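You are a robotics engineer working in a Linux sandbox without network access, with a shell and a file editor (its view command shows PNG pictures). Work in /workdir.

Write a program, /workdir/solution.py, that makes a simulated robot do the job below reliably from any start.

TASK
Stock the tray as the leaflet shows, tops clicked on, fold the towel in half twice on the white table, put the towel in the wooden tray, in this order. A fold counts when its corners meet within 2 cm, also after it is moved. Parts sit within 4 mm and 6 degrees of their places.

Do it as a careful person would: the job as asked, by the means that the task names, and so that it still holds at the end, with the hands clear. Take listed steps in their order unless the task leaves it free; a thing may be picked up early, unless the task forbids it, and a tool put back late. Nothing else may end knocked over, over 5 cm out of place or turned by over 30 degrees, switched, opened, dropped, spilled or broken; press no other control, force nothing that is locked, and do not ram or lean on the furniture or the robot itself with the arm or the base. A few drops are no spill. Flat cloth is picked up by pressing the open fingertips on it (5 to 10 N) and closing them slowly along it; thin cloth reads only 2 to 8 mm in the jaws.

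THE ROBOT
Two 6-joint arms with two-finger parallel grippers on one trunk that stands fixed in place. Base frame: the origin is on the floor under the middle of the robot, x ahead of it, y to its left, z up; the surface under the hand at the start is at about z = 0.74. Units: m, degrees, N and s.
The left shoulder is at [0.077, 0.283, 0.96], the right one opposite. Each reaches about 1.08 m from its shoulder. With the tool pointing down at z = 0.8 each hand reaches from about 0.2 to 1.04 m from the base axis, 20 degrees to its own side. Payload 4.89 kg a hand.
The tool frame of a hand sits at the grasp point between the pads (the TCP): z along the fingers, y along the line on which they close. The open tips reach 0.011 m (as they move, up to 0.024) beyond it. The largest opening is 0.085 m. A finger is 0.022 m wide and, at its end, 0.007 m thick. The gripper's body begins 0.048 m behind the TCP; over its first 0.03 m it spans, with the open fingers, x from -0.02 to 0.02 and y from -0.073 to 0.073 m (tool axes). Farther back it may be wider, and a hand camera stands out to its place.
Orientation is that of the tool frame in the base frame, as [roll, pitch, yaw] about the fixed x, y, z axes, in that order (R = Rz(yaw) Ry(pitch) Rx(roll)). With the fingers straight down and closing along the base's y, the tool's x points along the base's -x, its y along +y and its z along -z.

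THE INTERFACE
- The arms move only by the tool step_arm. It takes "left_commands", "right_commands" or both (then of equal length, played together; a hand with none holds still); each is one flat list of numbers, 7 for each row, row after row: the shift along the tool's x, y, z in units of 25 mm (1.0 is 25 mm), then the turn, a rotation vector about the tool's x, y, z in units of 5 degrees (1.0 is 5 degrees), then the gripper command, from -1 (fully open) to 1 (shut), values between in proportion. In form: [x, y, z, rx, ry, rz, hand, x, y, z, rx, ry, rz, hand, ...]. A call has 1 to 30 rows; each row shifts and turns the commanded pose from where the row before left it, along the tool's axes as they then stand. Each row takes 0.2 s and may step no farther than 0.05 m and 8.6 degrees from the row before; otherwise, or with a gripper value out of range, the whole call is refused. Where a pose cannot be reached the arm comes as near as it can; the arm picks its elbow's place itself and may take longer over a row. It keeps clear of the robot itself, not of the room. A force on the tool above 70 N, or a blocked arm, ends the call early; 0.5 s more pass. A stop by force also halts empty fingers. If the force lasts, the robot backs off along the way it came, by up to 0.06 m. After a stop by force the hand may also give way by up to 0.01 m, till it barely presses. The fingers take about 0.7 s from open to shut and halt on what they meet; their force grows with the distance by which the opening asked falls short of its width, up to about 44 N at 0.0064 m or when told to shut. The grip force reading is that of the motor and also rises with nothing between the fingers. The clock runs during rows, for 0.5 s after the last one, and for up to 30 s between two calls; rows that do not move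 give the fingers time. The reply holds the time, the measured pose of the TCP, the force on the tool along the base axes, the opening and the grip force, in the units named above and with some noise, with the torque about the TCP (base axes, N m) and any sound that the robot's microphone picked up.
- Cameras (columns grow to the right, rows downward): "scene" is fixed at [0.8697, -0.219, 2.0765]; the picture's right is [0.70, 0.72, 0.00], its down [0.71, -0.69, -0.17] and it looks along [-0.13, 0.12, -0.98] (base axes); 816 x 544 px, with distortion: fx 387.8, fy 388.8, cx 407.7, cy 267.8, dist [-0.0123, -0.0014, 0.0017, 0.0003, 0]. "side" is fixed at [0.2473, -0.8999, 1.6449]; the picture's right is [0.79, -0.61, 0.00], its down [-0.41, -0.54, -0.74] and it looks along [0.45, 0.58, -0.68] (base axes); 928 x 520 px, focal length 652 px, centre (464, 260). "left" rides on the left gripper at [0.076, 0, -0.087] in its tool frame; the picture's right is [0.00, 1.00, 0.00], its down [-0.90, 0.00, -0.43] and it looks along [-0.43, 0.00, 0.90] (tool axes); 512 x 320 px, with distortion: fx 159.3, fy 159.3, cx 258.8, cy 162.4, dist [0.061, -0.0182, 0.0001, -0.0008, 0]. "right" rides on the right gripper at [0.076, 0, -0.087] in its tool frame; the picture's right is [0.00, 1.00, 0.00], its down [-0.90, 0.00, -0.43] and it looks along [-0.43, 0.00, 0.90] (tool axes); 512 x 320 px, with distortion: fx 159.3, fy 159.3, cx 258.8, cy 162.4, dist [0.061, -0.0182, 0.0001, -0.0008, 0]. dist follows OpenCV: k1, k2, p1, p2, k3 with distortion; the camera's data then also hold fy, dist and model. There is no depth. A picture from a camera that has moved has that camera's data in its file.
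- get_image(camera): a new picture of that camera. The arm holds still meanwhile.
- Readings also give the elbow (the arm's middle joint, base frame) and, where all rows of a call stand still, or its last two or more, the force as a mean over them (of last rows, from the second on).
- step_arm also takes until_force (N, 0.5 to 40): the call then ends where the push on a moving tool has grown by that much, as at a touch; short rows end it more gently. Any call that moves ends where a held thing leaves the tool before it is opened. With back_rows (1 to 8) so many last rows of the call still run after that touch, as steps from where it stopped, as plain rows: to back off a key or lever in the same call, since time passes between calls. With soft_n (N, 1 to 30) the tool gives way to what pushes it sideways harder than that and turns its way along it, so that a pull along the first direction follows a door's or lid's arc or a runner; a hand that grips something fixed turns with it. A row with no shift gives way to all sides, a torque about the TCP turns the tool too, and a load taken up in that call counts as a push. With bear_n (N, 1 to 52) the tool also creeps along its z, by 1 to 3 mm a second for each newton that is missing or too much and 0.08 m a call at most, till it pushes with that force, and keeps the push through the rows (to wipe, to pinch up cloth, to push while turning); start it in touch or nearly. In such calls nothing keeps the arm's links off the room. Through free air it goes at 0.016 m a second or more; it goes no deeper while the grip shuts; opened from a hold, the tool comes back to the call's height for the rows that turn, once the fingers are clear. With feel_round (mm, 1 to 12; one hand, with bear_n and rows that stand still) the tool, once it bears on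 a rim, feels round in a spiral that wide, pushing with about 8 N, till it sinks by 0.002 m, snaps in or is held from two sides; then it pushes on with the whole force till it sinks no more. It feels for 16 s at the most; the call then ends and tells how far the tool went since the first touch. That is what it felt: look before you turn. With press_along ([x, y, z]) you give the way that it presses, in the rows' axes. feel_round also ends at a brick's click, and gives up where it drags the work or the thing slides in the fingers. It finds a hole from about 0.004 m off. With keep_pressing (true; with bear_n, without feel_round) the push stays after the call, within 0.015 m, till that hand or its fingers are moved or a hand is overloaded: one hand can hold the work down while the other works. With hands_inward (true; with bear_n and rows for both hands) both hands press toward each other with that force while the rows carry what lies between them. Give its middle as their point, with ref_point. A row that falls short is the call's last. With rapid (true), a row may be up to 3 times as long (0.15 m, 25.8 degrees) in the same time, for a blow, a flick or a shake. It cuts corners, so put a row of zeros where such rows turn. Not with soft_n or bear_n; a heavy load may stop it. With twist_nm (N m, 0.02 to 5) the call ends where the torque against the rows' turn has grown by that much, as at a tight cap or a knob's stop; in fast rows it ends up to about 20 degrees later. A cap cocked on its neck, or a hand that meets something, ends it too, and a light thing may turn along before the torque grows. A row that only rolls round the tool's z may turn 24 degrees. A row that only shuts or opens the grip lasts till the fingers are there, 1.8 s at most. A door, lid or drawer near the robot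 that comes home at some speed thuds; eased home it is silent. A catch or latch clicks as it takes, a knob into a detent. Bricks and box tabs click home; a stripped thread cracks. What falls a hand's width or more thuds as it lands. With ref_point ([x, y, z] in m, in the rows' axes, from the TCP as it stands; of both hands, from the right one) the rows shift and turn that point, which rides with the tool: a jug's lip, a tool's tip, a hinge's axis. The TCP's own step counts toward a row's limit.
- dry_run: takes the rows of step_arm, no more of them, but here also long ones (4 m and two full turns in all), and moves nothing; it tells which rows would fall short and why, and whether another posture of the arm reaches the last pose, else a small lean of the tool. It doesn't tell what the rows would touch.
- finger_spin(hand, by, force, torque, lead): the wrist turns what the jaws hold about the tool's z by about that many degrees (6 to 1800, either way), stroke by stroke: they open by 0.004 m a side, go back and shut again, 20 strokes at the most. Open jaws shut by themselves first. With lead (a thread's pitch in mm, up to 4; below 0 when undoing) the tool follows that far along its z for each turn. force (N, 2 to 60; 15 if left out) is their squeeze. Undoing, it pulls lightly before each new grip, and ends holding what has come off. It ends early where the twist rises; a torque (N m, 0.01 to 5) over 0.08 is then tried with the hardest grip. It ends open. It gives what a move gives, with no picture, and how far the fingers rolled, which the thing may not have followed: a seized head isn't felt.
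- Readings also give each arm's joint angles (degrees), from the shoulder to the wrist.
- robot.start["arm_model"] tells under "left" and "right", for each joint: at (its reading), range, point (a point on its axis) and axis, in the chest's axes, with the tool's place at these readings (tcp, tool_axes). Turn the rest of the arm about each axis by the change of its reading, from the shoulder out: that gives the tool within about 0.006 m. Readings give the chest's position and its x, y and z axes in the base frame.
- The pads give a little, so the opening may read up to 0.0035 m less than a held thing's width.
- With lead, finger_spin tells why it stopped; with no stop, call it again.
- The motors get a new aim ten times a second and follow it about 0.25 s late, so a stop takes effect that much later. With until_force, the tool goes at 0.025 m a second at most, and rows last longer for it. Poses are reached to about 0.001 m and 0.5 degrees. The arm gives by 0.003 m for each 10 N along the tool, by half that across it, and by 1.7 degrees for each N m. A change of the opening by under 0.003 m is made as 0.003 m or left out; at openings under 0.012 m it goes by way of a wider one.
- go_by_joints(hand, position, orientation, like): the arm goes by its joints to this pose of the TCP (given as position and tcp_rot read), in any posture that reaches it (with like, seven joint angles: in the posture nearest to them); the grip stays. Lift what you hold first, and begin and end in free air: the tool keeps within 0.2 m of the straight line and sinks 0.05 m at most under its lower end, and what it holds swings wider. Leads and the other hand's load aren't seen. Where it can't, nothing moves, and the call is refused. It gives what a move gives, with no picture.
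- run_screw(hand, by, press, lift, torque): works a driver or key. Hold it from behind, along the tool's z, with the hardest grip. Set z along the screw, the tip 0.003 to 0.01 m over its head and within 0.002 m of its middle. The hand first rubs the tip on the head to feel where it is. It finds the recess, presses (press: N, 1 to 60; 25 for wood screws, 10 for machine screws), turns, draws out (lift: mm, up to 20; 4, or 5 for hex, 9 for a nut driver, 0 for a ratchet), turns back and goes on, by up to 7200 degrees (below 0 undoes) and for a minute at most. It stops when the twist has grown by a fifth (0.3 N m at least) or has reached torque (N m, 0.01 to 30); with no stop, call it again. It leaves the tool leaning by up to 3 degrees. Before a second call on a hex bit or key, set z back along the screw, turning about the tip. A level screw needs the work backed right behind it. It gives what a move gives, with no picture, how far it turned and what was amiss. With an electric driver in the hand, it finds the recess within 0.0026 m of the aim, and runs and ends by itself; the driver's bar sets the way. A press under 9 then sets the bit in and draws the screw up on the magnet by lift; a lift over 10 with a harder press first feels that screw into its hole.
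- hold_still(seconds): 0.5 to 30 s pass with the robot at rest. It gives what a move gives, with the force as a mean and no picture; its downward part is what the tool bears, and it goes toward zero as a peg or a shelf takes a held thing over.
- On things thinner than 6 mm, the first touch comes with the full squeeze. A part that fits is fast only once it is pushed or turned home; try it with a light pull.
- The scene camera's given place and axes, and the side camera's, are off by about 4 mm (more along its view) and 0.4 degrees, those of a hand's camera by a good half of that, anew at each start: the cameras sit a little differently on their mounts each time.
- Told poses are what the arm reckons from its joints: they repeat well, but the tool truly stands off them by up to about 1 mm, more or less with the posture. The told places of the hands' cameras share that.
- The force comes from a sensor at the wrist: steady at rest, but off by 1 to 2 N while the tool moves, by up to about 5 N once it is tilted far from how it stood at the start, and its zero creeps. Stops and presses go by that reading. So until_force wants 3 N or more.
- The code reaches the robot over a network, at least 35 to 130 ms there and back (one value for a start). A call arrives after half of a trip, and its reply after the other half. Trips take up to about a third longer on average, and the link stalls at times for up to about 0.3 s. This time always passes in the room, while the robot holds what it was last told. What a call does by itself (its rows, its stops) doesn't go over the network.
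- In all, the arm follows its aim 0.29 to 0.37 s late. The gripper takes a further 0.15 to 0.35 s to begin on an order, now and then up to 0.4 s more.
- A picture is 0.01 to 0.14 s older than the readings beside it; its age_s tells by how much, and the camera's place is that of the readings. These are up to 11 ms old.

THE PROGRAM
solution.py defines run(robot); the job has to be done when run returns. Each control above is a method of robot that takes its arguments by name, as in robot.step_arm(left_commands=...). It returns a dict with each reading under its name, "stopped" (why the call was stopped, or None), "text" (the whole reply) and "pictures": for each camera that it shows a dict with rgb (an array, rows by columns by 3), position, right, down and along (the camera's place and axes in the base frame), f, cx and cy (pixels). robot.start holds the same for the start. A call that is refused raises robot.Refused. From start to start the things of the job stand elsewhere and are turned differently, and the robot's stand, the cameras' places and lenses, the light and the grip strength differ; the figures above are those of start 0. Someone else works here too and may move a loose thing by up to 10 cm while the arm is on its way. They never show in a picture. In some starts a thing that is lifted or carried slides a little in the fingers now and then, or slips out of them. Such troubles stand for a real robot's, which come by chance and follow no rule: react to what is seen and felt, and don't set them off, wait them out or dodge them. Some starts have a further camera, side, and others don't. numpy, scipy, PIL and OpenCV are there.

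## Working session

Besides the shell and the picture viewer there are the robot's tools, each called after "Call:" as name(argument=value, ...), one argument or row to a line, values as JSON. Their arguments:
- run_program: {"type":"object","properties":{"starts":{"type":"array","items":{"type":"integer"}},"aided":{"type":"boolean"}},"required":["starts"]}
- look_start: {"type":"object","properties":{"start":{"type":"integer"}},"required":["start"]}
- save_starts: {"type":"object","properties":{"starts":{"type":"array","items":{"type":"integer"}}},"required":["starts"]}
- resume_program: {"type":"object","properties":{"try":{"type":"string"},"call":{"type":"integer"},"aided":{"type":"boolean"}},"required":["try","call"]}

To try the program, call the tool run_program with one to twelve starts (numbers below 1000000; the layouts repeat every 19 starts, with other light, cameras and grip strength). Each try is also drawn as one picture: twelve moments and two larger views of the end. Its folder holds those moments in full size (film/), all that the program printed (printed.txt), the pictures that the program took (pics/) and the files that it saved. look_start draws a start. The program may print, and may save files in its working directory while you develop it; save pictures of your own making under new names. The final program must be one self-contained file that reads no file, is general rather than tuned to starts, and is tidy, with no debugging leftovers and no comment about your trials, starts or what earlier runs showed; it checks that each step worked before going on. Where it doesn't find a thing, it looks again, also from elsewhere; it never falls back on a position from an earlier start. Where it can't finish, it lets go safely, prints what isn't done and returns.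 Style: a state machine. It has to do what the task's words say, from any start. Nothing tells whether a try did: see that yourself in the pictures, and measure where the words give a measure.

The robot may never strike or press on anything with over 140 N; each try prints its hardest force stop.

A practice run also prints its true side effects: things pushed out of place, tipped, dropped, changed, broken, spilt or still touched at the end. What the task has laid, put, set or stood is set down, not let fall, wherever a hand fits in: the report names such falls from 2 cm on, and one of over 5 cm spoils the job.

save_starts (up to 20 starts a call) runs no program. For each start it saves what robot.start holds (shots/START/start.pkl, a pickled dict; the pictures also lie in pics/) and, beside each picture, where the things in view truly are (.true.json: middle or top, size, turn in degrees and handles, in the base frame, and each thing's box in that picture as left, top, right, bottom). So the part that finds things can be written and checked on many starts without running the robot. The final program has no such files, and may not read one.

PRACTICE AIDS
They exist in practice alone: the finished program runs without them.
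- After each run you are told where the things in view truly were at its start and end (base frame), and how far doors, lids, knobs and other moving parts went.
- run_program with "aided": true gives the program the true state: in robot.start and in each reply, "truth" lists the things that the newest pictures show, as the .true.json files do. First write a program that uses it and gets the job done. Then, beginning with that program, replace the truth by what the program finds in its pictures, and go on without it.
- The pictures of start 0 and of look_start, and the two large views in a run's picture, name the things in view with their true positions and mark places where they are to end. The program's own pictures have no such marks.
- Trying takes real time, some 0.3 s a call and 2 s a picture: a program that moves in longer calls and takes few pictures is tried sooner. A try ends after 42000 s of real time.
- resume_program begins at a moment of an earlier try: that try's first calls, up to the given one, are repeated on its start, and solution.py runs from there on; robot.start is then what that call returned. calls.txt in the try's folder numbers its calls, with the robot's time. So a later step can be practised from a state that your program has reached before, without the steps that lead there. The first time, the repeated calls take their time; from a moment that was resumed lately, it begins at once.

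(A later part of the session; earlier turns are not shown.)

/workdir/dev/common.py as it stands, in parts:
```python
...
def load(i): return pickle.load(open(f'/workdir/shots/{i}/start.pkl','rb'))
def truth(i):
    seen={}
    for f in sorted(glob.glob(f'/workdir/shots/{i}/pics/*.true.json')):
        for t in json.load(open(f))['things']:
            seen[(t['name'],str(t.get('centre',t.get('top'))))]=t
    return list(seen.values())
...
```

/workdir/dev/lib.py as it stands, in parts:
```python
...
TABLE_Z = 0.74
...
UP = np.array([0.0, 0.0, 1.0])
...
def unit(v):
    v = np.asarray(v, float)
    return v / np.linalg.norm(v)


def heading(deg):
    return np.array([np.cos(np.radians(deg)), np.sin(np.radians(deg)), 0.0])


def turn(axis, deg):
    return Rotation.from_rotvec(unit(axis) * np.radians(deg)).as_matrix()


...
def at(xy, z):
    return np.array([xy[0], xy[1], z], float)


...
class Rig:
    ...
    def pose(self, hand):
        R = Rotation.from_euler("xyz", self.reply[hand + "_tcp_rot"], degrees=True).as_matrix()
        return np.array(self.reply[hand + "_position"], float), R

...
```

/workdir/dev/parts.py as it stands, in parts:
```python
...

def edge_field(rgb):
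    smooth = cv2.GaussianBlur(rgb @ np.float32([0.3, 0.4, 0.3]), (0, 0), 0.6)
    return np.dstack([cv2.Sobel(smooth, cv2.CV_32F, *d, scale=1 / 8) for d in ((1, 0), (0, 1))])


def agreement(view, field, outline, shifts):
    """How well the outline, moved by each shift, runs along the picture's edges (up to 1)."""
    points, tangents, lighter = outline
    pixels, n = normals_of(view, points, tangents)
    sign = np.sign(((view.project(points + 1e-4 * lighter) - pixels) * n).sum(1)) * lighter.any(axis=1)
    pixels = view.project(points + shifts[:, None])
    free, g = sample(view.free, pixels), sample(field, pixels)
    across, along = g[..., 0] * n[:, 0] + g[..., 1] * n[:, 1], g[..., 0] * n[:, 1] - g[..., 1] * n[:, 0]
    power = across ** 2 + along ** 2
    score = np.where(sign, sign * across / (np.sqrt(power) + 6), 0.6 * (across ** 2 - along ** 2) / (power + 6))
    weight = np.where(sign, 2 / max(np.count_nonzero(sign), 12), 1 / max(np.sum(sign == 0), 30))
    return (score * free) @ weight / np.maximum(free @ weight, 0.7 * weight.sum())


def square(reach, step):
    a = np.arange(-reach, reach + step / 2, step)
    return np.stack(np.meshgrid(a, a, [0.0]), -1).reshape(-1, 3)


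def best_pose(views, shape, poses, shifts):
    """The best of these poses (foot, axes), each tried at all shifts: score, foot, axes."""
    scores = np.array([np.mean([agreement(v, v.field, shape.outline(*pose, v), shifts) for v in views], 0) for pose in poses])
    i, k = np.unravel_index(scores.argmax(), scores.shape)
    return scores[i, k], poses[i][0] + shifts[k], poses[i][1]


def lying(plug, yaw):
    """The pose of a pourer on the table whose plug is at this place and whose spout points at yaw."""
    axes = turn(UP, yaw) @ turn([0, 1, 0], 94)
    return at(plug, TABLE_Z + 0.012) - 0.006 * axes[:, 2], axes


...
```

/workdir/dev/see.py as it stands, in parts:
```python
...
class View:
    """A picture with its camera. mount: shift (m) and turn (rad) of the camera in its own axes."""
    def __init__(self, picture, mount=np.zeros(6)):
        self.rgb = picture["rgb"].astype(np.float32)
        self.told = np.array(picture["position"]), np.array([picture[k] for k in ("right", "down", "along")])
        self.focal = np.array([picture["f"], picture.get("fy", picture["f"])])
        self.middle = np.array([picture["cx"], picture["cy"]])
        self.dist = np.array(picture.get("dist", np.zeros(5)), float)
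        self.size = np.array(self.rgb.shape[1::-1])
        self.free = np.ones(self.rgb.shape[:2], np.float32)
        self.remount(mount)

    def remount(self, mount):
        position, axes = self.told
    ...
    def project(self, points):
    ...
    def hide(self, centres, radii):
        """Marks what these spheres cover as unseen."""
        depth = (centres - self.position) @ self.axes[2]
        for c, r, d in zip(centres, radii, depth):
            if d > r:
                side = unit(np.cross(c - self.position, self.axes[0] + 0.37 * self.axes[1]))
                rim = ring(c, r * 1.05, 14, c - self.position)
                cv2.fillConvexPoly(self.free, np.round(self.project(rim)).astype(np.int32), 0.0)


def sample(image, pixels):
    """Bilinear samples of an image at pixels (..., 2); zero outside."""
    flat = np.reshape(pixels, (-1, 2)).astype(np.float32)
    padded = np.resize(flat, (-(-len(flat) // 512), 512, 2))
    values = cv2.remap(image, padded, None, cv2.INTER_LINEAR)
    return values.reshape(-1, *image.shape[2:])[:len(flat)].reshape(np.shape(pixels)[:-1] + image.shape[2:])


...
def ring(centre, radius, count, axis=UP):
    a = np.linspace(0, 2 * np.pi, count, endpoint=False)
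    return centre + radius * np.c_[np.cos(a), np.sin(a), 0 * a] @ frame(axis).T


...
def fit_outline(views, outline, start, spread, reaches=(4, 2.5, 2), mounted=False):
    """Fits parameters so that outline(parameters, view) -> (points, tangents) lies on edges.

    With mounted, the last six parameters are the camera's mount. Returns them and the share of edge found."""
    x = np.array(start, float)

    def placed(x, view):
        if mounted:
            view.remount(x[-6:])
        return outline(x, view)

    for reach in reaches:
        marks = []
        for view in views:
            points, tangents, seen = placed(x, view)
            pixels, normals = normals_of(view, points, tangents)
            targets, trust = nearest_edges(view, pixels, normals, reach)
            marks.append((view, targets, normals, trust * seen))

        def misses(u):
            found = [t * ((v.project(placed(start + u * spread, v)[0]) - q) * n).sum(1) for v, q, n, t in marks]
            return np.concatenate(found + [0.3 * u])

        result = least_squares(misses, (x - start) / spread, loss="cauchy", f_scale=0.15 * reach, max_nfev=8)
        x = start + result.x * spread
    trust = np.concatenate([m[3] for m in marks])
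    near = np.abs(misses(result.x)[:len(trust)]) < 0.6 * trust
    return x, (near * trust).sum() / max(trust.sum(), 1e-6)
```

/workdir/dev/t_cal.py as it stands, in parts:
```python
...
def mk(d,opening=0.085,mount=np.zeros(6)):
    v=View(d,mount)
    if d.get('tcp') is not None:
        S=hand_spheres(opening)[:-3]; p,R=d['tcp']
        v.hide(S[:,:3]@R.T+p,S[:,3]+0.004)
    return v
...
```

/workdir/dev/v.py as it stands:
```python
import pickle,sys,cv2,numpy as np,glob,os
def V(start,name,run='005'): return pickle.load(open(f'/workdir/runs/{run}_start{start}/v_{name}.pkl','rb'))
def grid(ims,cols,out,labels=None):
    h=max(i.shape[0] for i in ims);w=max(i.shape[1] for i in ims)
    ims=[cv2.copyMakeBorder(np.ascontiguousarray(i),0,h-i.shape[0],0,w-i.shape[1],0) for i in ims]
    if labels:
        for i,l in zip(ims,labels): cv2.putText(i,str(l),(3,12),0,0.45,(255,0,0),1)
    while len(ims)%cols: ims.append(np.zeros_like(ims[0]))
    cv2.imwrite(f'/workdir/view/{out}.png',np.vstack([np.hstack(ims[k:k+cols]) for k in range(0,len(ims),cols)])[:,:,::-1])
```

View /workdir/view/a.png

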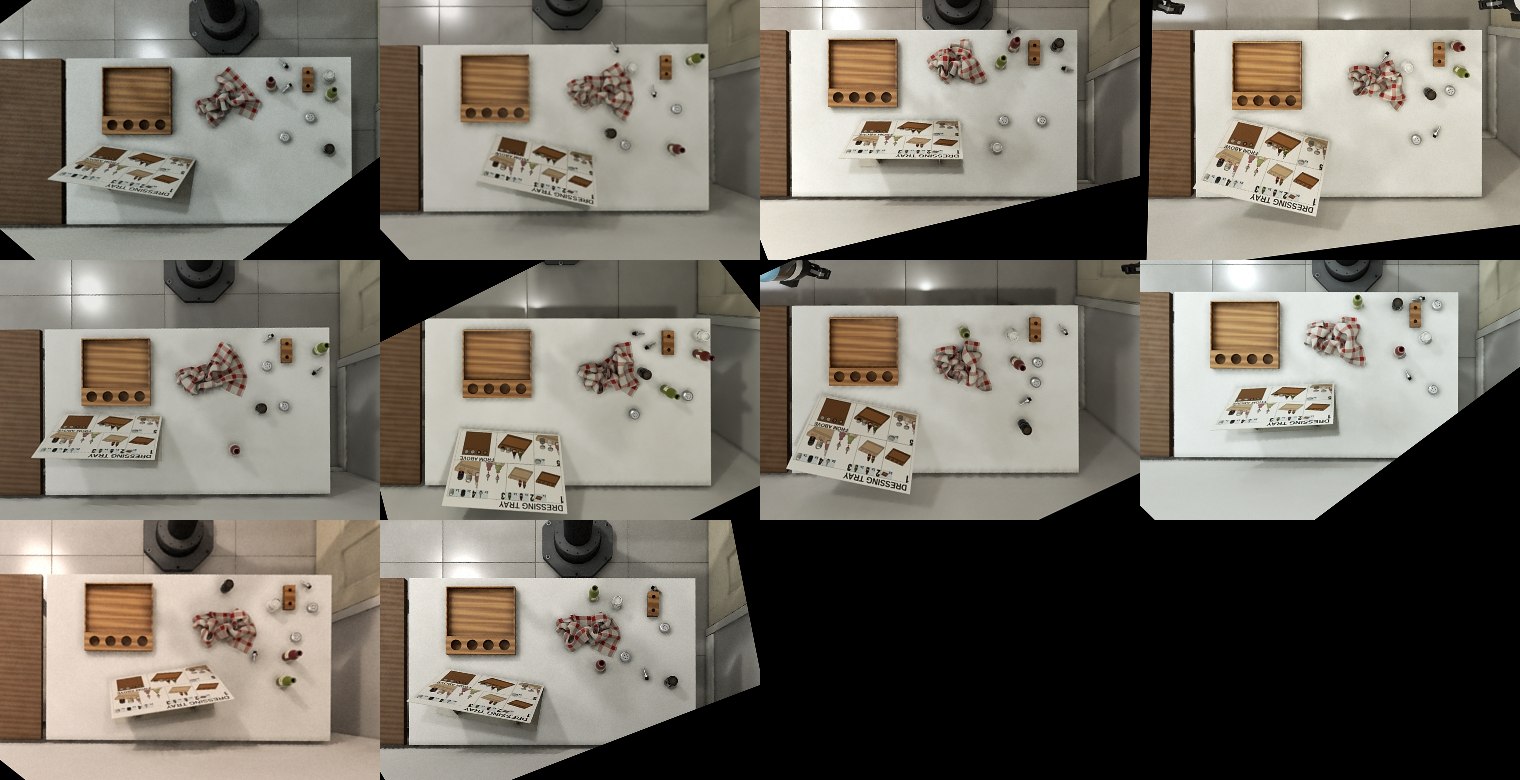

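```bash
cd /workdir/dev; python -c "
from common import *
for i in range(19):
    T=truth(i); x0,y0,_=[t for t in T if t['name']=='white table'][0]['top']
    P=[t for t in T if 'centre' in t and t['name'] not in('towel','wooden tray','leaflet','pourer holder')]
    o=[]
    for t in P:
        c=np.array(t['centre'][:2]); d=np.linalg.norm(c-[0.06,0.42])
        near=min(np.linalg.norm(c-u['centre'][:2]) for u in P if u is not t)
        if d>0.9 or near<0.075 or t['tilt'] not in (0,94): o.append(f\"{t['name'][:8]} d{d:.2f} n{near:.3f} t{t['tilt']}\")
    print(i,len(P),x0,y0,'; '.join(o))
"
```

```text
0 8 0.734 -0.07 oil crue d0.49 n0.074 t0; pepper s d0.42 n0.074 t0
1 8 0.884 0.03 vinegar  d0.61 n0.066 t0; pourer d0.61 n0.066 t94
2 8 0.834 -0.07 
3 8 0.784 -0.12 vinegar  d0.50 n0.072 t0; salt sha d0.91 n0.116 t0; pourer d0.43 n0.072 t94
4 8 0.784 -0.02 
5 8 0.884 0.03 salt sha d0.98 n0.209 t0
6 8 0.884 -0.02 shaker t d0.96 n0.133 t0
7 8 0.934 -0.07 vinegar  d1.07 n0.200 t0
8 8 0.734 -0.02 oil crue d0.43 n0.069 t0; pourer d0.40 n0.074 t94; pourer d0.47 n0.069 t94; shaker t d0.43 n0.074 t0
9 8 0.884 -0.07 pourer d0.60 n0.071 t94; pourer d0.57 n0.071 t94
10 8 0.834 -0.07 pepper s d0.68 n0.074 t0; pourer d0.61 n0.074 t94
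11 8 0.834 -0.12 pepper s d0.93 n0.096 t0
12 8 0.784 -0.12 
13 8 0.834 -0.07 
14 8 0.834 -0.12 
15 8 0.884 -0.07 oil crue d0.93 n0.108 t0
16 8 0.784 0.03 oil crue d0.70 n0.069 t0; pourer d0.72 n0.069 t94
17 8 0.734 -0.02 
18 8 0.884 -0.12 vinegar  d0.91 n0.114 t0; pepper s d0.91 n0.105 t0
```

```bash
cd /workdir/dev; cat > find.py <<'E'
from parts import *

TABLE = np.array([0.70, 1.20])
TRAY, TRAY_TOP, TRAY_FLOOR = np.array([0.28, 0.284]), 0.766, 0.746
WELLS = np.array([[0.102, 0.066 * k, 0.0] for k in (1.5, 0.5, -0.5, -1.5)])
HOLDER = np.array([0.10, 0.044])
MOUNT_SPREAD = np.array([0.003, 0.003, 0.006, 0.005, 0.005, 0.005])


class Chart:
    """A level grid over a part of the room; rows run along x, columns along y."""

    def __init__(self, low, high, step):
        self.low, self.step = np.array(low, float), step
        axes = [np.arange(a, b, step) for a, b in zip(low, high)]
        self.xy = np.stack(np.meshgrid(*axes, indexing="ij"), -1)

    def draw(self, view, z):
        """The view's colours as they would lie at height z, and where it sees them."""
        pixels = view.project(np.dstack([self.xy, np.full(self.xy.shape[:2], z)]))
        return sample(view.rgb, pixels) / view.white, sample(view.free, pixels)

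    def cells(self, points):
        return (np.asarray(points)[..., 1::-1] - self.low[::-1]) / self.step

    def read(self, image, points):
        return sample(image.astype(np.float32), self.cells(points))

    def kernel(self, reach):
        a = np.arange(-round(reach / self.step), round(reach / self.step) + 1) * self.step
        return np.stack(np.meshgrid(a, a, indexing="ij"), -1)

    def around(self, image, outer, inner=-1.0):
        """The mean of the image over a disc or ring about each cell."""
        r = np.linalg.norm(self.kernel(outer), axis=-1)
        return mean_under(image, (r <= outer) & (r > inner))

    def peaks(self, score, count, apart):
        score, found = score.copy(), []
        for _ in range(count):
            k = np.unravel_index(score.argmax(), score.shape)
            found.append((score[k], self.xy[k]))
            score[np.linalg.norm(self.xy - self.xy[k], axis=-1) < apart] = -np.inf
        return found


def mean_under(image, mask):
    return cv2.filter2D(image.astype(np.float32), -1, (mask / mask.sum()).astype(np.float32))


def ramp(value, low, high):
    return np.clip((value - low) / (high - low), 0, 1)


def tints(colours):
    """How much each colour, given as a share of the table's white, looks like each material."""
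    r, g, b = np.moveaxis(colours, -1, 0)
    top = np.max(colours, axis=-1) + 0.03
    hue = (g - b) / (r - b + 0.02)
    return {"wood": ramp((r - b) / top, 0.2, 0.35) * ramp(hue, 0.2, 0.33) * ramp(hue, 0.95, 0.8),
            "red": ramp((r - g) / top, 0.1, 0.25) * ramp(hue, 0.33, 0.2),
            "oil": ramp((g - b) / top, 0.15, 0.35) * ramp(hue, 0.8, 1.0),
            "vinegar": ramp((r - g) / top, 0.2, 0.35) * ramp(hue, 0.25, 0.1),
            "black": ramp(top, 0.5, 0.3) * ramp((top - np.min(colours, axis=-1)) , 0.2, 0.12)}


def find_block(view, chart, size, z, yaws):
    """The place and yaw of a wooden block of this size, and how clearly it is seen."""
    colours, seen = chart.draw(view, z)
    wood, best = tints(colours)["wood"] * seen, []
    for yaw in yaws:
        edge = (np.abs(chart.kernel(0.75 * max(size) + 0.02) @ turn(UP, yaw)[:2, :2]) - size / 2).max(axis=-1)
        score = mean_under(wood, (edge < 0) & (edge > -0.02)) - mean_under(wood, (edge > 0.004) & (edge < 0.02))
        value, xy = chart.peaks(score, 1, 0)[0]
        best.append((value, np.r_[xy, yaw]))
    return max(best, key=lambda b: b[0])


def rectangle(size, count):
    """Points along a rectangle about the origin, their tangents and the outward normals."""
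    normals = np.repeat([heading(a) for a in (0, 90, 180, 270)], count, axis=0)
    tangents = np.cross(UP, normals)
    along = np.tile(np.linspace(-0.92, 0.92, count), 4)[:, None]
    return (normals + tangents * along) * np.r_[size / 2, 0], tangents, normals


def table_outline(centre):
    points, tangents, normals = rectangle(TABLE, 40)
    shown = normals[:, 0] < 0.5
    return points[shown] + at(centre, TABLE_Z), tangents[shown], -normals[shown]


def tray_outline(tray, view, wells=range(4)):
    """The tray's silhouette and the rims of these wells."""
    R = turn(UP, tray[2])
    points, tangents, normals = rectangle(TRAY, 20)
    facing = ((view.told[0] - at(tray, 0)) @ R - points) * normals
    points[:, 2] = np.where(facing.sum(1) > 0, TABLE_Z, TRAY_TOP)
    out = ring(np.zeros(3), 1.0, 24)
    points = np.vstack([points] + [WELLS[k] + 0.0217 * out + TRAY_TOP * UP for k in wells])
    tangents = np.vstack([tangents] + [np.cross(UP, out)] * len(wells))
    return points @ R.T + at(tray, 0), tangents @ R.T, np.vstack([normals] + [out] * len(wells)) @ R.T


def joined(*outlines):
    return tuple(np.vstack(column) for column in zip(*outlines))


def find_table(view):
    chart = Chart((0.45, -0.4), (1.2, 0.3), 0.004)
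    shifts = np.c_[chart.xy.reshape(-1, 2), np.zeros(chart.xy[..., 0].size)]
    scores = agreement(view, edge_field(cv2.GaussianBlur(view.rgb, (0, 0), 1.5)), table_outline((0, 0)), shifts)
    return scores.max(), shifts[scores.argmax(), :2]


def leaflet_face(pose, u, v):
    """Points of the leaflet's face: u across and v up, both from -1 to 1."""
    local = np.stack(np.broadcast_arrays(-0.0215 + 0.0735 * v, 0.21 * u, 0.8725 + 0.1325 * v), -1).reshape(-1, 3)
    return local @ turn(UP, pose[2]).T + at(pose, 0)


def find_leaflet(view, table):
    """The leaflet is the printed rectangle with blank table around it."""
    grey = view.rgb.mean(2) / view.white.mean()
    ink = ramp(cv2.morphologyEx(grey, cv2.MORPH_GRADIENT, np.ones((3, 3))), 0.08, 0.25)
    ink = ramp(cv2.GaussianBlur(np.maximum(ink, ramp(grey, 0.6, 0.4)), (0, 0), 1.5), 0, 0.6).astype(np.float32)
    chart = Chart(table + [-0.05, -0.45], table + [0.3, 0.35], 0.008)
    shifts = np.c_[chart.xy.reshape(-1, 2), np.zeros(chart.xy[..., 0].size)]
    a, best = np.linspace(-0.85, 0.85, 14), []
    for yaw in range(-24, 25, 3):
        def level(u, v):
            return sample(ink, view.project(leaflet_face((0, 0, yaw), u, v) + shifts[:, None])).mean(1)
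        score = level(a[::2], a[::3, None]) + sum(0.25 * (level(0.88 * s, a) - level(1.06 * s, a) + level(a, 0.85 * s) - level(a, 1.08 * s))
                                                  for s in (-1, 1))
        best.append((score.max(), np.r_[shifts[score.argmax(), :2], yaw]))
    return max(best, key=lambda b: b[0])
E
python - <<'E'
s=open('/workdir/dev/see.py').read()
s=s.replace("""        self.remount(mount)

    def remount""","""        self.field = edge_field(self.rgb)
        self.white = table_white(self.rgb)
        self.remount(mount)

    def remount""")
s=s.replace("""def sample(image""",'''def edge_field(rgb):
    smooth = cv2.GaussianBlur(rgb @ np.float32([0.3, 0.4, 0.3]), (0, 0), 0.6)
    return np.dstack([cv2.Sobel(smooth, cv2.CV_32F, *d, scale=1 / 8) for d in ((1, 0), (0, 1))])


def table_white(rgb):
    """The colour of the lit table: that of the picture's bright, nearly grey pixels."""
    pixels = rgb[::3, ::3].reshape(-1, 3)
    grey = pixels[np.ptp(pixels, axis=1) <= 0.22 * pixels.max(axis=1)]
    level = grey.min(axis=1)
    return np.median(grey[level >= np.percentile(level, 75)], axis=0) + 1 if len(grey) else np.full(3, 200.0)


def sample(image''',1)
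s=s.replace("""            points, tangents, seen = placed(x, view)
""","""            points, tangents, _ = placed(x, view)
""").replace("trust * seen","trust").replace("""                side = unit(np.cross(c - self.position, self.axes[0] + 0.37 * self.axes[1]))
""","")
open('/workdir/dev/see.py','w').write(s)
s=open('/workdir/dev/parts.py').read()
i=s.index('def edge_field'); j=s.index('def agreement')
open('/workdir/dev/parts.py','w').write(s[:i]+s[j:])
E
cat > t_scene.py <<'E'
from v import *
from find import *
import time
for s in (1,2,3,4,7,9,11,12,15,18):
    d=V(s,'scene'); v=View(d); T=d['truth']
    g=lambda n:[t for t in T if t['name']==n and ('centre' in t or n=='white table')][0]
    t0=time.time()
    q,table=find_table(v)
    ch=Chart(table-TABLE/2,table+TABLE/2,0.004)
    q2,tray=find_block(v,ch,TRAY,0.76,range(-30,31,3))
    x,share=fit_outline([v],lambda x,v:joined(table_outline(x[:2]),tray_outline(x[2:5],v)),np.r_[table,tray],np.r_[.005,.005,.005,.005,2],(3,2))
    q3,holder=find_block(v,ch,HOLDER,0.755,range(-90,90,10))
    t1=time.time()
    q4,leaf=find_leaflet(v,table)
    print(s,f'{q:.2f}',np.round((table-g('white table')['top'][:2])*1000),f'{q2:.2f}',np.round((x[2:4]-g('wooden tray')['centre'][:2])*1000),round(x[4],1),f'{share:.2f} {q3:.2f}',np.round((holder[:2]-g('pourer holder')['centre'][:2])*1000),holder[2],f'{q4:.2f}',np.round((leaf[:2]-g('leaflet')['centre'][:2])*1000),leaf[2]-g('leaflet')['yaw']-90,round(t1-t0,1),round(time.time()-t1,1))
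E
python t_scene.py
```

```text
Traceback (most recent call last):
  File "/workdir/dev/t_scene.py", line 15, in <module>
    print(s,f'{q:.2f}',np.round((table-g('white table')['top'][:2])*1000),f'{q2:.2f}',np.round((x[2:4]-g('wooden tray')['centre'][:2])*1000),round(x[4],1),f'{share:.2f} {q3:.2f}',np.round((holder[:2]-g('pourer holder')['centre'][:2])*1000),holder[2],f'{q4:.2f}',np.round((leaf[:2]-g('leaflet')['centre'][:2])*1000),leaf[2]-g('leaflet')['yaw']-90,round(t1-t0,1),round(time.time()-t1,1))
                                                                                                       ~^^^^^^^^^^^^^^^
  File "/workdir/dev/t_scene.py", line 6, in <lambda>
    g=lambda n:[t for t in T if t['name']==n and ('centre' in t or n=='white table')][0]
               ~~~~~~~~~~~~~~~~~~~~~~~~~~~~~~~~~~~~~~~~~~~~~~~~~~~~~~~~~~~~~~~~~~~~~~^^^
IndexError: list index out of range
```

```bash
cd /workdir/dev; sed -i "s/T=d\['truth'\]/import common; T=common.truth(s)/" t_scene.py; python t_scene.py
```

```text
Traceback (most recent call last):
  File "/workdir/dev/t_scene.py", line 15, in <module>
    print(s,f'{q:.2f}',np.round((table-g('white table')['top'][:2])*1000),f'{q2:.2f}',np.round((x[2:4]-g('wooden tray')['centre'][:2])*1000),round(x[4],1),f'{share:.2f} {q3:.2f}',np.round((holder[:2]-g('pourer holder')['centre'][:2])*1000),holder[2],f'{q4:.2f}',np.round((leaf[:2]-g('leaflet')['centre'][:2])*1000),leaf[2]-g('leaflet')['yaw']-90,round(t1-t0,1),round(time.time()-t1,1))
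                                                                                                                                                                                                                                                                                         ~^^^^^^^^^^^
  File "/workdir/dev/t_scene.py", line 6, in <lambda>
    g=lambda n:[t for t in T if t['name']==n and ('centre' in t or n=='white table')][0]
               ~~~~~~~~~~~~~~~~~~~~~~~~~~~~~~~~~~~~~~~~~~~~~~~~~~~~~~~~~~~~~~~~~~~~~~^^^
IndexError: list index out of range
```

```bash
cd /workdir/dev; sed -i "s/T=common.truth(s)/T=common.truth(s)+[t for n in ('scene','cal0','cal1','cal3','survey1') for t in V(s,n)['truth']]/" t_scene.py; python t_scene.py
```

```text
1 0.69 [ 6. -6.] 0.98 [ 6. -4.] 0.3 0.72 0.99 [ 2. -5.] 0.0 1.30 [15. 21.] -6.0 0.8 0.4
2 0.77 [ 0. -2.] 0.96 [ 3. -1.] -0.0 0.85 0.99 [ 0. -1.] 0.0 1.45 [ 4. 11.] -3.0 0.5 0.4
3 0.72 [-10.   0.] 0.99 [-10.  -0.] 0.0 0.84 0.99 [-10.   1.] 0.0 1.40 [-10.  13.] 0.0 0.7 0.4
4 0.80 [-10.   4.] 1.00 [-8.  1.] 0.1 0.85 1.00 [-10.   5.] 0.0 1.55 [-8. 15.] -2.0 0.5 0.4
7 0.73 [0. 6.] 1.00 [2. 4.] 0.3 0.63 0.99 [0. 3.] 0.0 1.41 [ 2. 17.] -2.0 0.7 0.4
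9 0.80 [10.  6.] 1.00 [10.  6.] -0.0 1.00 0.98 [10.  3.] 0.0 1.29 [ 6. 14.] -2.0 0.6 0.4
11 0.80 [4. 4.] 1.00 [8. 2.] 0.1 0.87 0.99 [4. 1.] 0.0 1.45 [ 9. 15.] -3.0 0.7 0.4
12 0.75 [-2.  8.] 1.00 [-3.  9.] -0.0 0.79 1.00 [-2.  5.] 0.0 1.39 [-9. 19.] 0.0 0.6 0.4
15 0.73 [-6. 10.] 0.97 [-9. 12.] -0.2 0.70 0.95 [-6. 11.] 0.0 1.38 [-12.  16.] -4.0 0.7 0.5
18 0.69 [ 6. -8.] 0.98 [ 7. -8.] -0.1 0.75 0.96 [ 8. -6.] 0.0 1.36 [36.  0.] -11.0 0.6 0.5
```

```bash
cd /workdir/dev; cat > t_leaf.py <<'E'
from v import *
from find import *
import common
M,ML=pickle.load(open('mounts.pkl','rb'))
ims=[]
for s,n in ((2,'scene'),(4,'scene'),(18,'scene'),(18,'cal3')):
    d=V(s,n); T=common.truth(s)+[t for n in ('scene','cal0','cal1','cal3','survey1') for t in V(s,n)['truth']]
    g=lambda n:[t for t in T if t['name']==n and ('centre' in t or n=='white table')][0]
    v=View(d,M[s] if n!='scene' else np.zeros(6))
    if n=='scene':
        tb=np.array(g('white table')['top'][:2]); tr=np.r_[g('wooden tray')['centre'][:2],0]
        x,sh=fit_outline([v],lambda x,v:joined(table_outline(tb),tray_outline(tr,v)),np.zeros(6),np.r_[.005,.005,.008,.008,.008,.008],(6,4,3,2),True)
        print(np.round(x,4),sh)
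    L=g('leaflet'); pose=np.r_[L['centre'][:2],L['yaw']+90]
    u,w=np.meshgrid(np.linspace(1.2,-1.2,600),np.linspace(1.2,-1.2,480))
    im=sample(v.rgb,v.project(leaflet_face(pose,u,w)).reshape(480,600,2)).astype(np.uint8).copy()
    for k in np.arange(-1,1.01,.5):
        cv2.line(im,(int(300-250*k),0),(int(300-250*k),479),(0,0,255)); cv2.line(im,(0,int(240-200*k)),(599,int(240-200*k)),(0,0,255))
    ims.append(im)
grid(ims,2,'a')
E
python t_leaf.py
```

```text
[ 0.0003 -0.0001 -0.0008 -0.0013  0.     -0.0039] 0.8393803
[ 0.0018  0.0006  0.0061 -0.0066 -0.0014 -0.0017] 0.97440416
[ 0.0047  0.0025  0.004  -0.0049 -0.0037  0.0015] 0.9107337
```

View /workdir/view/a.png

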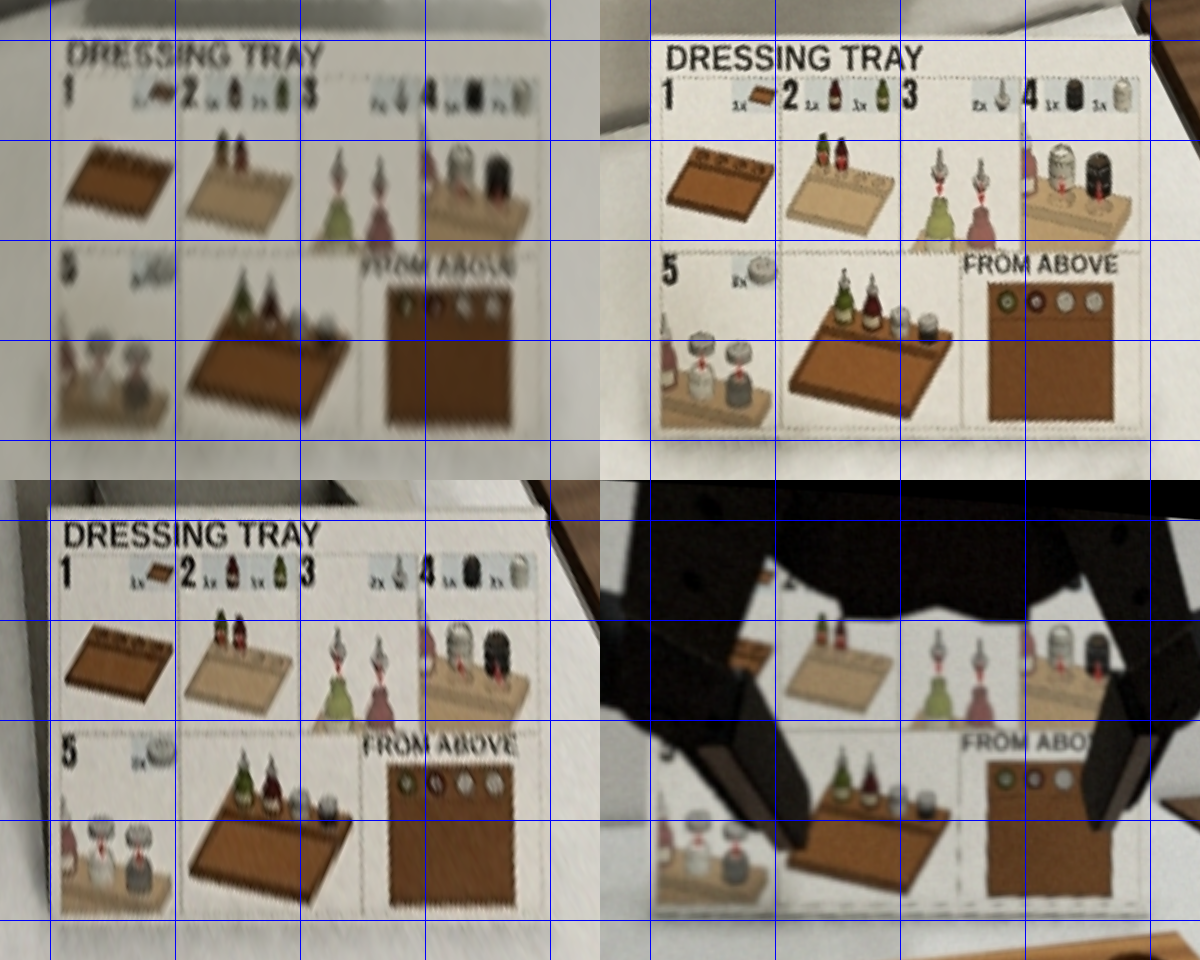

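```bash
cd /workdir/dev; python - <<'E'
s=open('find.py').read()
i=s.index('def find_leaflet')
s=s[:i]+'''def find_leaflet(view, table):
    """The leaflet's place and yaw, from the three brown trays that are drawn on it."""
    colours = view.rgb / view.white
    brown = (tints(colours)["wood"] * ramp(colours.mean(2), 0.6, 0.45)).astype(np.float32)
    chart = Chart(table + [-0.05, -0.45], table + [0.3, 0.35], 0.005)
    shifts = np.c_[chart.xy.reshape(-1, 2), np.zeros(chart.xy[..., 0].size)]
    drawings = np.array([[0.72, 0.29, 0.2, 0.15], [0.13, -0.64, 0.28, 0.17], [-0.6, -0.57, 0.25, 0.34]])
    out, best = ring(np.zeros(3), 1.0, 10)[:, None, :2], []
    for yaw in range(-30, 31, 2):
        inside, outside = (leaflet_face((0, 0, yaw), *(drawings[:, :2] + k * out * drawings[:, 2:]).T) for k in (0.75, 1.4))
        score = sample(brown, view.project(inside + shifts[:, None])).mean(1) - sample(brown, view.project(outside + shifts[:, None])).mean(1)
        best.append((score.max(), np.r_[shifts[score.argmax(), :2], yaw]))
    return max(best, key=lambda b: b[0])


SHAPES = {"oil": CRUET, "vinegar": CRUET, "salt": SALT, "pepper": PEPPER, "top": TOP, "pourer": POURER}


def likeness(kind, chart, view):
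    """For each cell, how much it looks from this view as if such a part stood there, and whether it is seen."""
    z = {"oil": 0.808, "vinegar": 0.808, "salt": 0.8, "pepper": 0.788, "top": 0.755, "pourer": 0.752}[kind]
    colours, seen = chart.draw(view, z)
    if kind in ("salt", "top"):
        g = edge_field(colours * 200)
        power = (g ** 2).sum(2) + 4
        doubled = (g[..., 1] ** 2 - g[..., 0] ** 2) / power, 2 * g[..., 0] * g[..., 1] / power
        x, y = np.moveaxis(chart.kernel(0.024), -1, 0)
        r, a = np.hypot(x, y), 2 * np.arctan2(y, x)
        band = (r > 0.011) & (r < (0.02 if kind == "salt" else 0.023))
        score = sum(cv2.filter2D(d.astype(np.float32), -1, (k * band / band.sum()).astype(np.float32))
                    for d, k in zip(doubled, (np.cos(a), np.sin(a))))
        score *= chart.around(ramp(colours.min(axis=2), 0.3, 0.5), 0.016)
    else:
        tint = tints(colours)[kind if kind in ("oil", "vinegar") else "black"]
        radius = {"pourer": 0.005}.get(kind, 0.015)
        score = chart.around(tint, radius) - chart.around(tint, radius + 0.016, radius + 0.007)
    return score, ramp(chart.around(seen, 0.025), 0.8, 1)


def spot(kind, chart, views):
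    """The likeness over all views, near and steep ones counting most."""
    total, weights = 0, 0.3
    for view in views:
        score, seen = likeness(kind, chart, view)
        weight = seen * np.exp(-((chart.xy - view.position[:2]) ** 2).sum(2) / 0.35 ** 2)
        total, weights = total + weight * cv2.dilate(score, np.ones((2, 2))), weights + weight
    return total / weights


def stances(kind, xy, step=10):
    """The poses in which a part of this kind may rest at a place."""
    if kind == "pourer":
        return [lying(xy, a) for a in range(0, 360, step)]
    return [(at(xy, TABLE_Z), turn(UP, a)) for a in (range(0, 60, 10) if kind == "top" else [0])]
'''
open('find.py','w').write(s)
E
python t_scene.py | cut -c 60-
cat > t_sv.py <<'E'
from t_cal import *
from find import *
import common
M,ML=pickle.load(open('mounts.pkl','rb'))
NM={'oil':'oil cruet','vinegar':'vinegar cruet','salt':'salt shaker','pepper':'pepper shaker','top':'shaker top','pourer':'pourer'}
for s in (1,2,3,4,7,9,11,12,15,18):
    T=common.truth(s); tb=np.array([t for t in T if t['name']=='white table'][0]['top'][:2])
    vs=[mk(V(s,f'survey{i}'),mount=ML[s]) for i in range(4)]
    ch=Chart(tb+[-.35,-.14],tb+[.35,.6],0.002)
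    t0=time.time(); o=[]
    for kind in SHAPES:
        tr=[np.array(t['centre'][:2]) for t in T if t['name']==NM[kind]]
        sc=spot(kind,ch,vs); r=[]
        for q,xy in ch.peaks(sc,len(tr)+2,0.035):
            d=min(np.linalg.norm(xy-c) for c in tr)
            near=sorted([v for v in vs if sample(v.free,v.project(at(xy,.77)))>.9],key=lambda v:np.linalg.norm(v.position[:2]-xy))[:2]
            a=best_pose(near,SHAPES[kind],stances(kind,xy,20),square(.006,.0015))[0] if near else 0
            r.append(f"{'*' if d<(0.026 if kind=='pourer' else 0.008) else ''}{q*100:.0f}/{a*100:.0f}")
        o.append(kind[:3]+' '+' '.join(r))
    print(s,'|'.join(o),round(time.time()-t0,1))
E
python t_sv.py
```

```text
 0.89 [ 0. -4.] -1.0 1.0 1.1
0 0.88 [-2. -6.] 0.0 0.7 1.1
.] 0.0 0.82 [-11.   3.] -2.0 0.6 1.1
 0.0 0.93 [-11.   5.] -1.0 0.9 1.1
[-3.  3.] -1.0 0.9 1.1
0 0.92 [7. 1.] 0.0 0.9 1.2
 [ 1. -3.] -2.0 0.9 1.2
.0 0.94 [-8.  3.] -1.0 0.9 1.1
.0 0.90 [-12.   7.] -2.0 0.9 1.1
.0 0.87 [  6. -15.] 0.0 0.9 1.2
1 oil *64/44 39/4 23/12|vin *69/64 30/22 25/19|sal *47/31 37/10 35/13|pep 59/84 58/47 38/24|top *51/49 *49/50 40/12 35/9|pou *84/53 *83/52 62/36 56/43 1.3
2 oil *66/56 24/19 20/10|vin *67/81 32/2 26/9|sal *53/42 37/10 33/8|pep *55/86 27/24 24/24|top *50/41 *41/35 38/15 33/9|pou *84/54 *77/55 64/58 58/30 1.3
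3 oil *61/71 12/13 10/0|vin *58/69 44/3 27/25|sal *38/13 30/12 29/11|pep *58/84 46/45 27/37|top *48/50 *46/42 33/8 29/9|pou *76/54 *76/56 64/43 54/32 1.1
4 oil *67/52 23/18 14/7|vin *73/77 32/26 22/13|sal *52/37 29/5 28/2|pep *42/66 21/15 20/14|top *53/50 33/15 33/17 26/5|pou *82/56 64/31 *56/52 55/26 1.1
7 oil 70/53 25/7 9/13|vin 52/49 42/14 41/34|sal 31/13 29/11 29/5|pep *52/82 39/27 38/26|top *54/63 *54/61 31/8 29/16|pou *86/52 *83/55 69/36 65/35 1.1
9 oil *73/66 7/16 5/-1|vin *63/69 29/9 29/15|sal *54/38 46/16 39/11|pep *53/70 42/36 25/19|top 48/14 *39/49 *38/44 37/8|pou *74/62 *74/51 54/31 52/36 1.2
11 oil 55/75 15/25 8/8|vin *54/68 41/30 34/25|sal *47/23 36/15 33/8|pep 50/38 37/32 34/32|top *54/42 *46/51 32/16 32/21|pou *83/57 *71/50 57/35 54/26 1.1
12 oil *30/65 19/24 12/15|vin *60/69 42/11 33/34|sal *50/29 45/11 37/6|pep *54/81 35/16 22/23|top *43/48 38/18 *37/29 36/13|pou *60/50 52/26 *47/51 47/48 1.1
15 oil 58/57 35/10 9/13|vin *72/75 35/26 31/27|sal *45/23 37/5 34/10|pep *64/75 38/42 29/28|top *44/34 43/12 37/12 37/10|pou *87/51 68/28 *66/49 53/47 1.1
18 oil *70/77 15/22 3/7|vin *70/78 34/23 34/27|sal *47/45 33/7 29/10|pep 48/80 42/30 41/25|top *51/54 *50/45 39/12 37/15|pou *75/49 *62/56 57/33 57/26 1.2
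```

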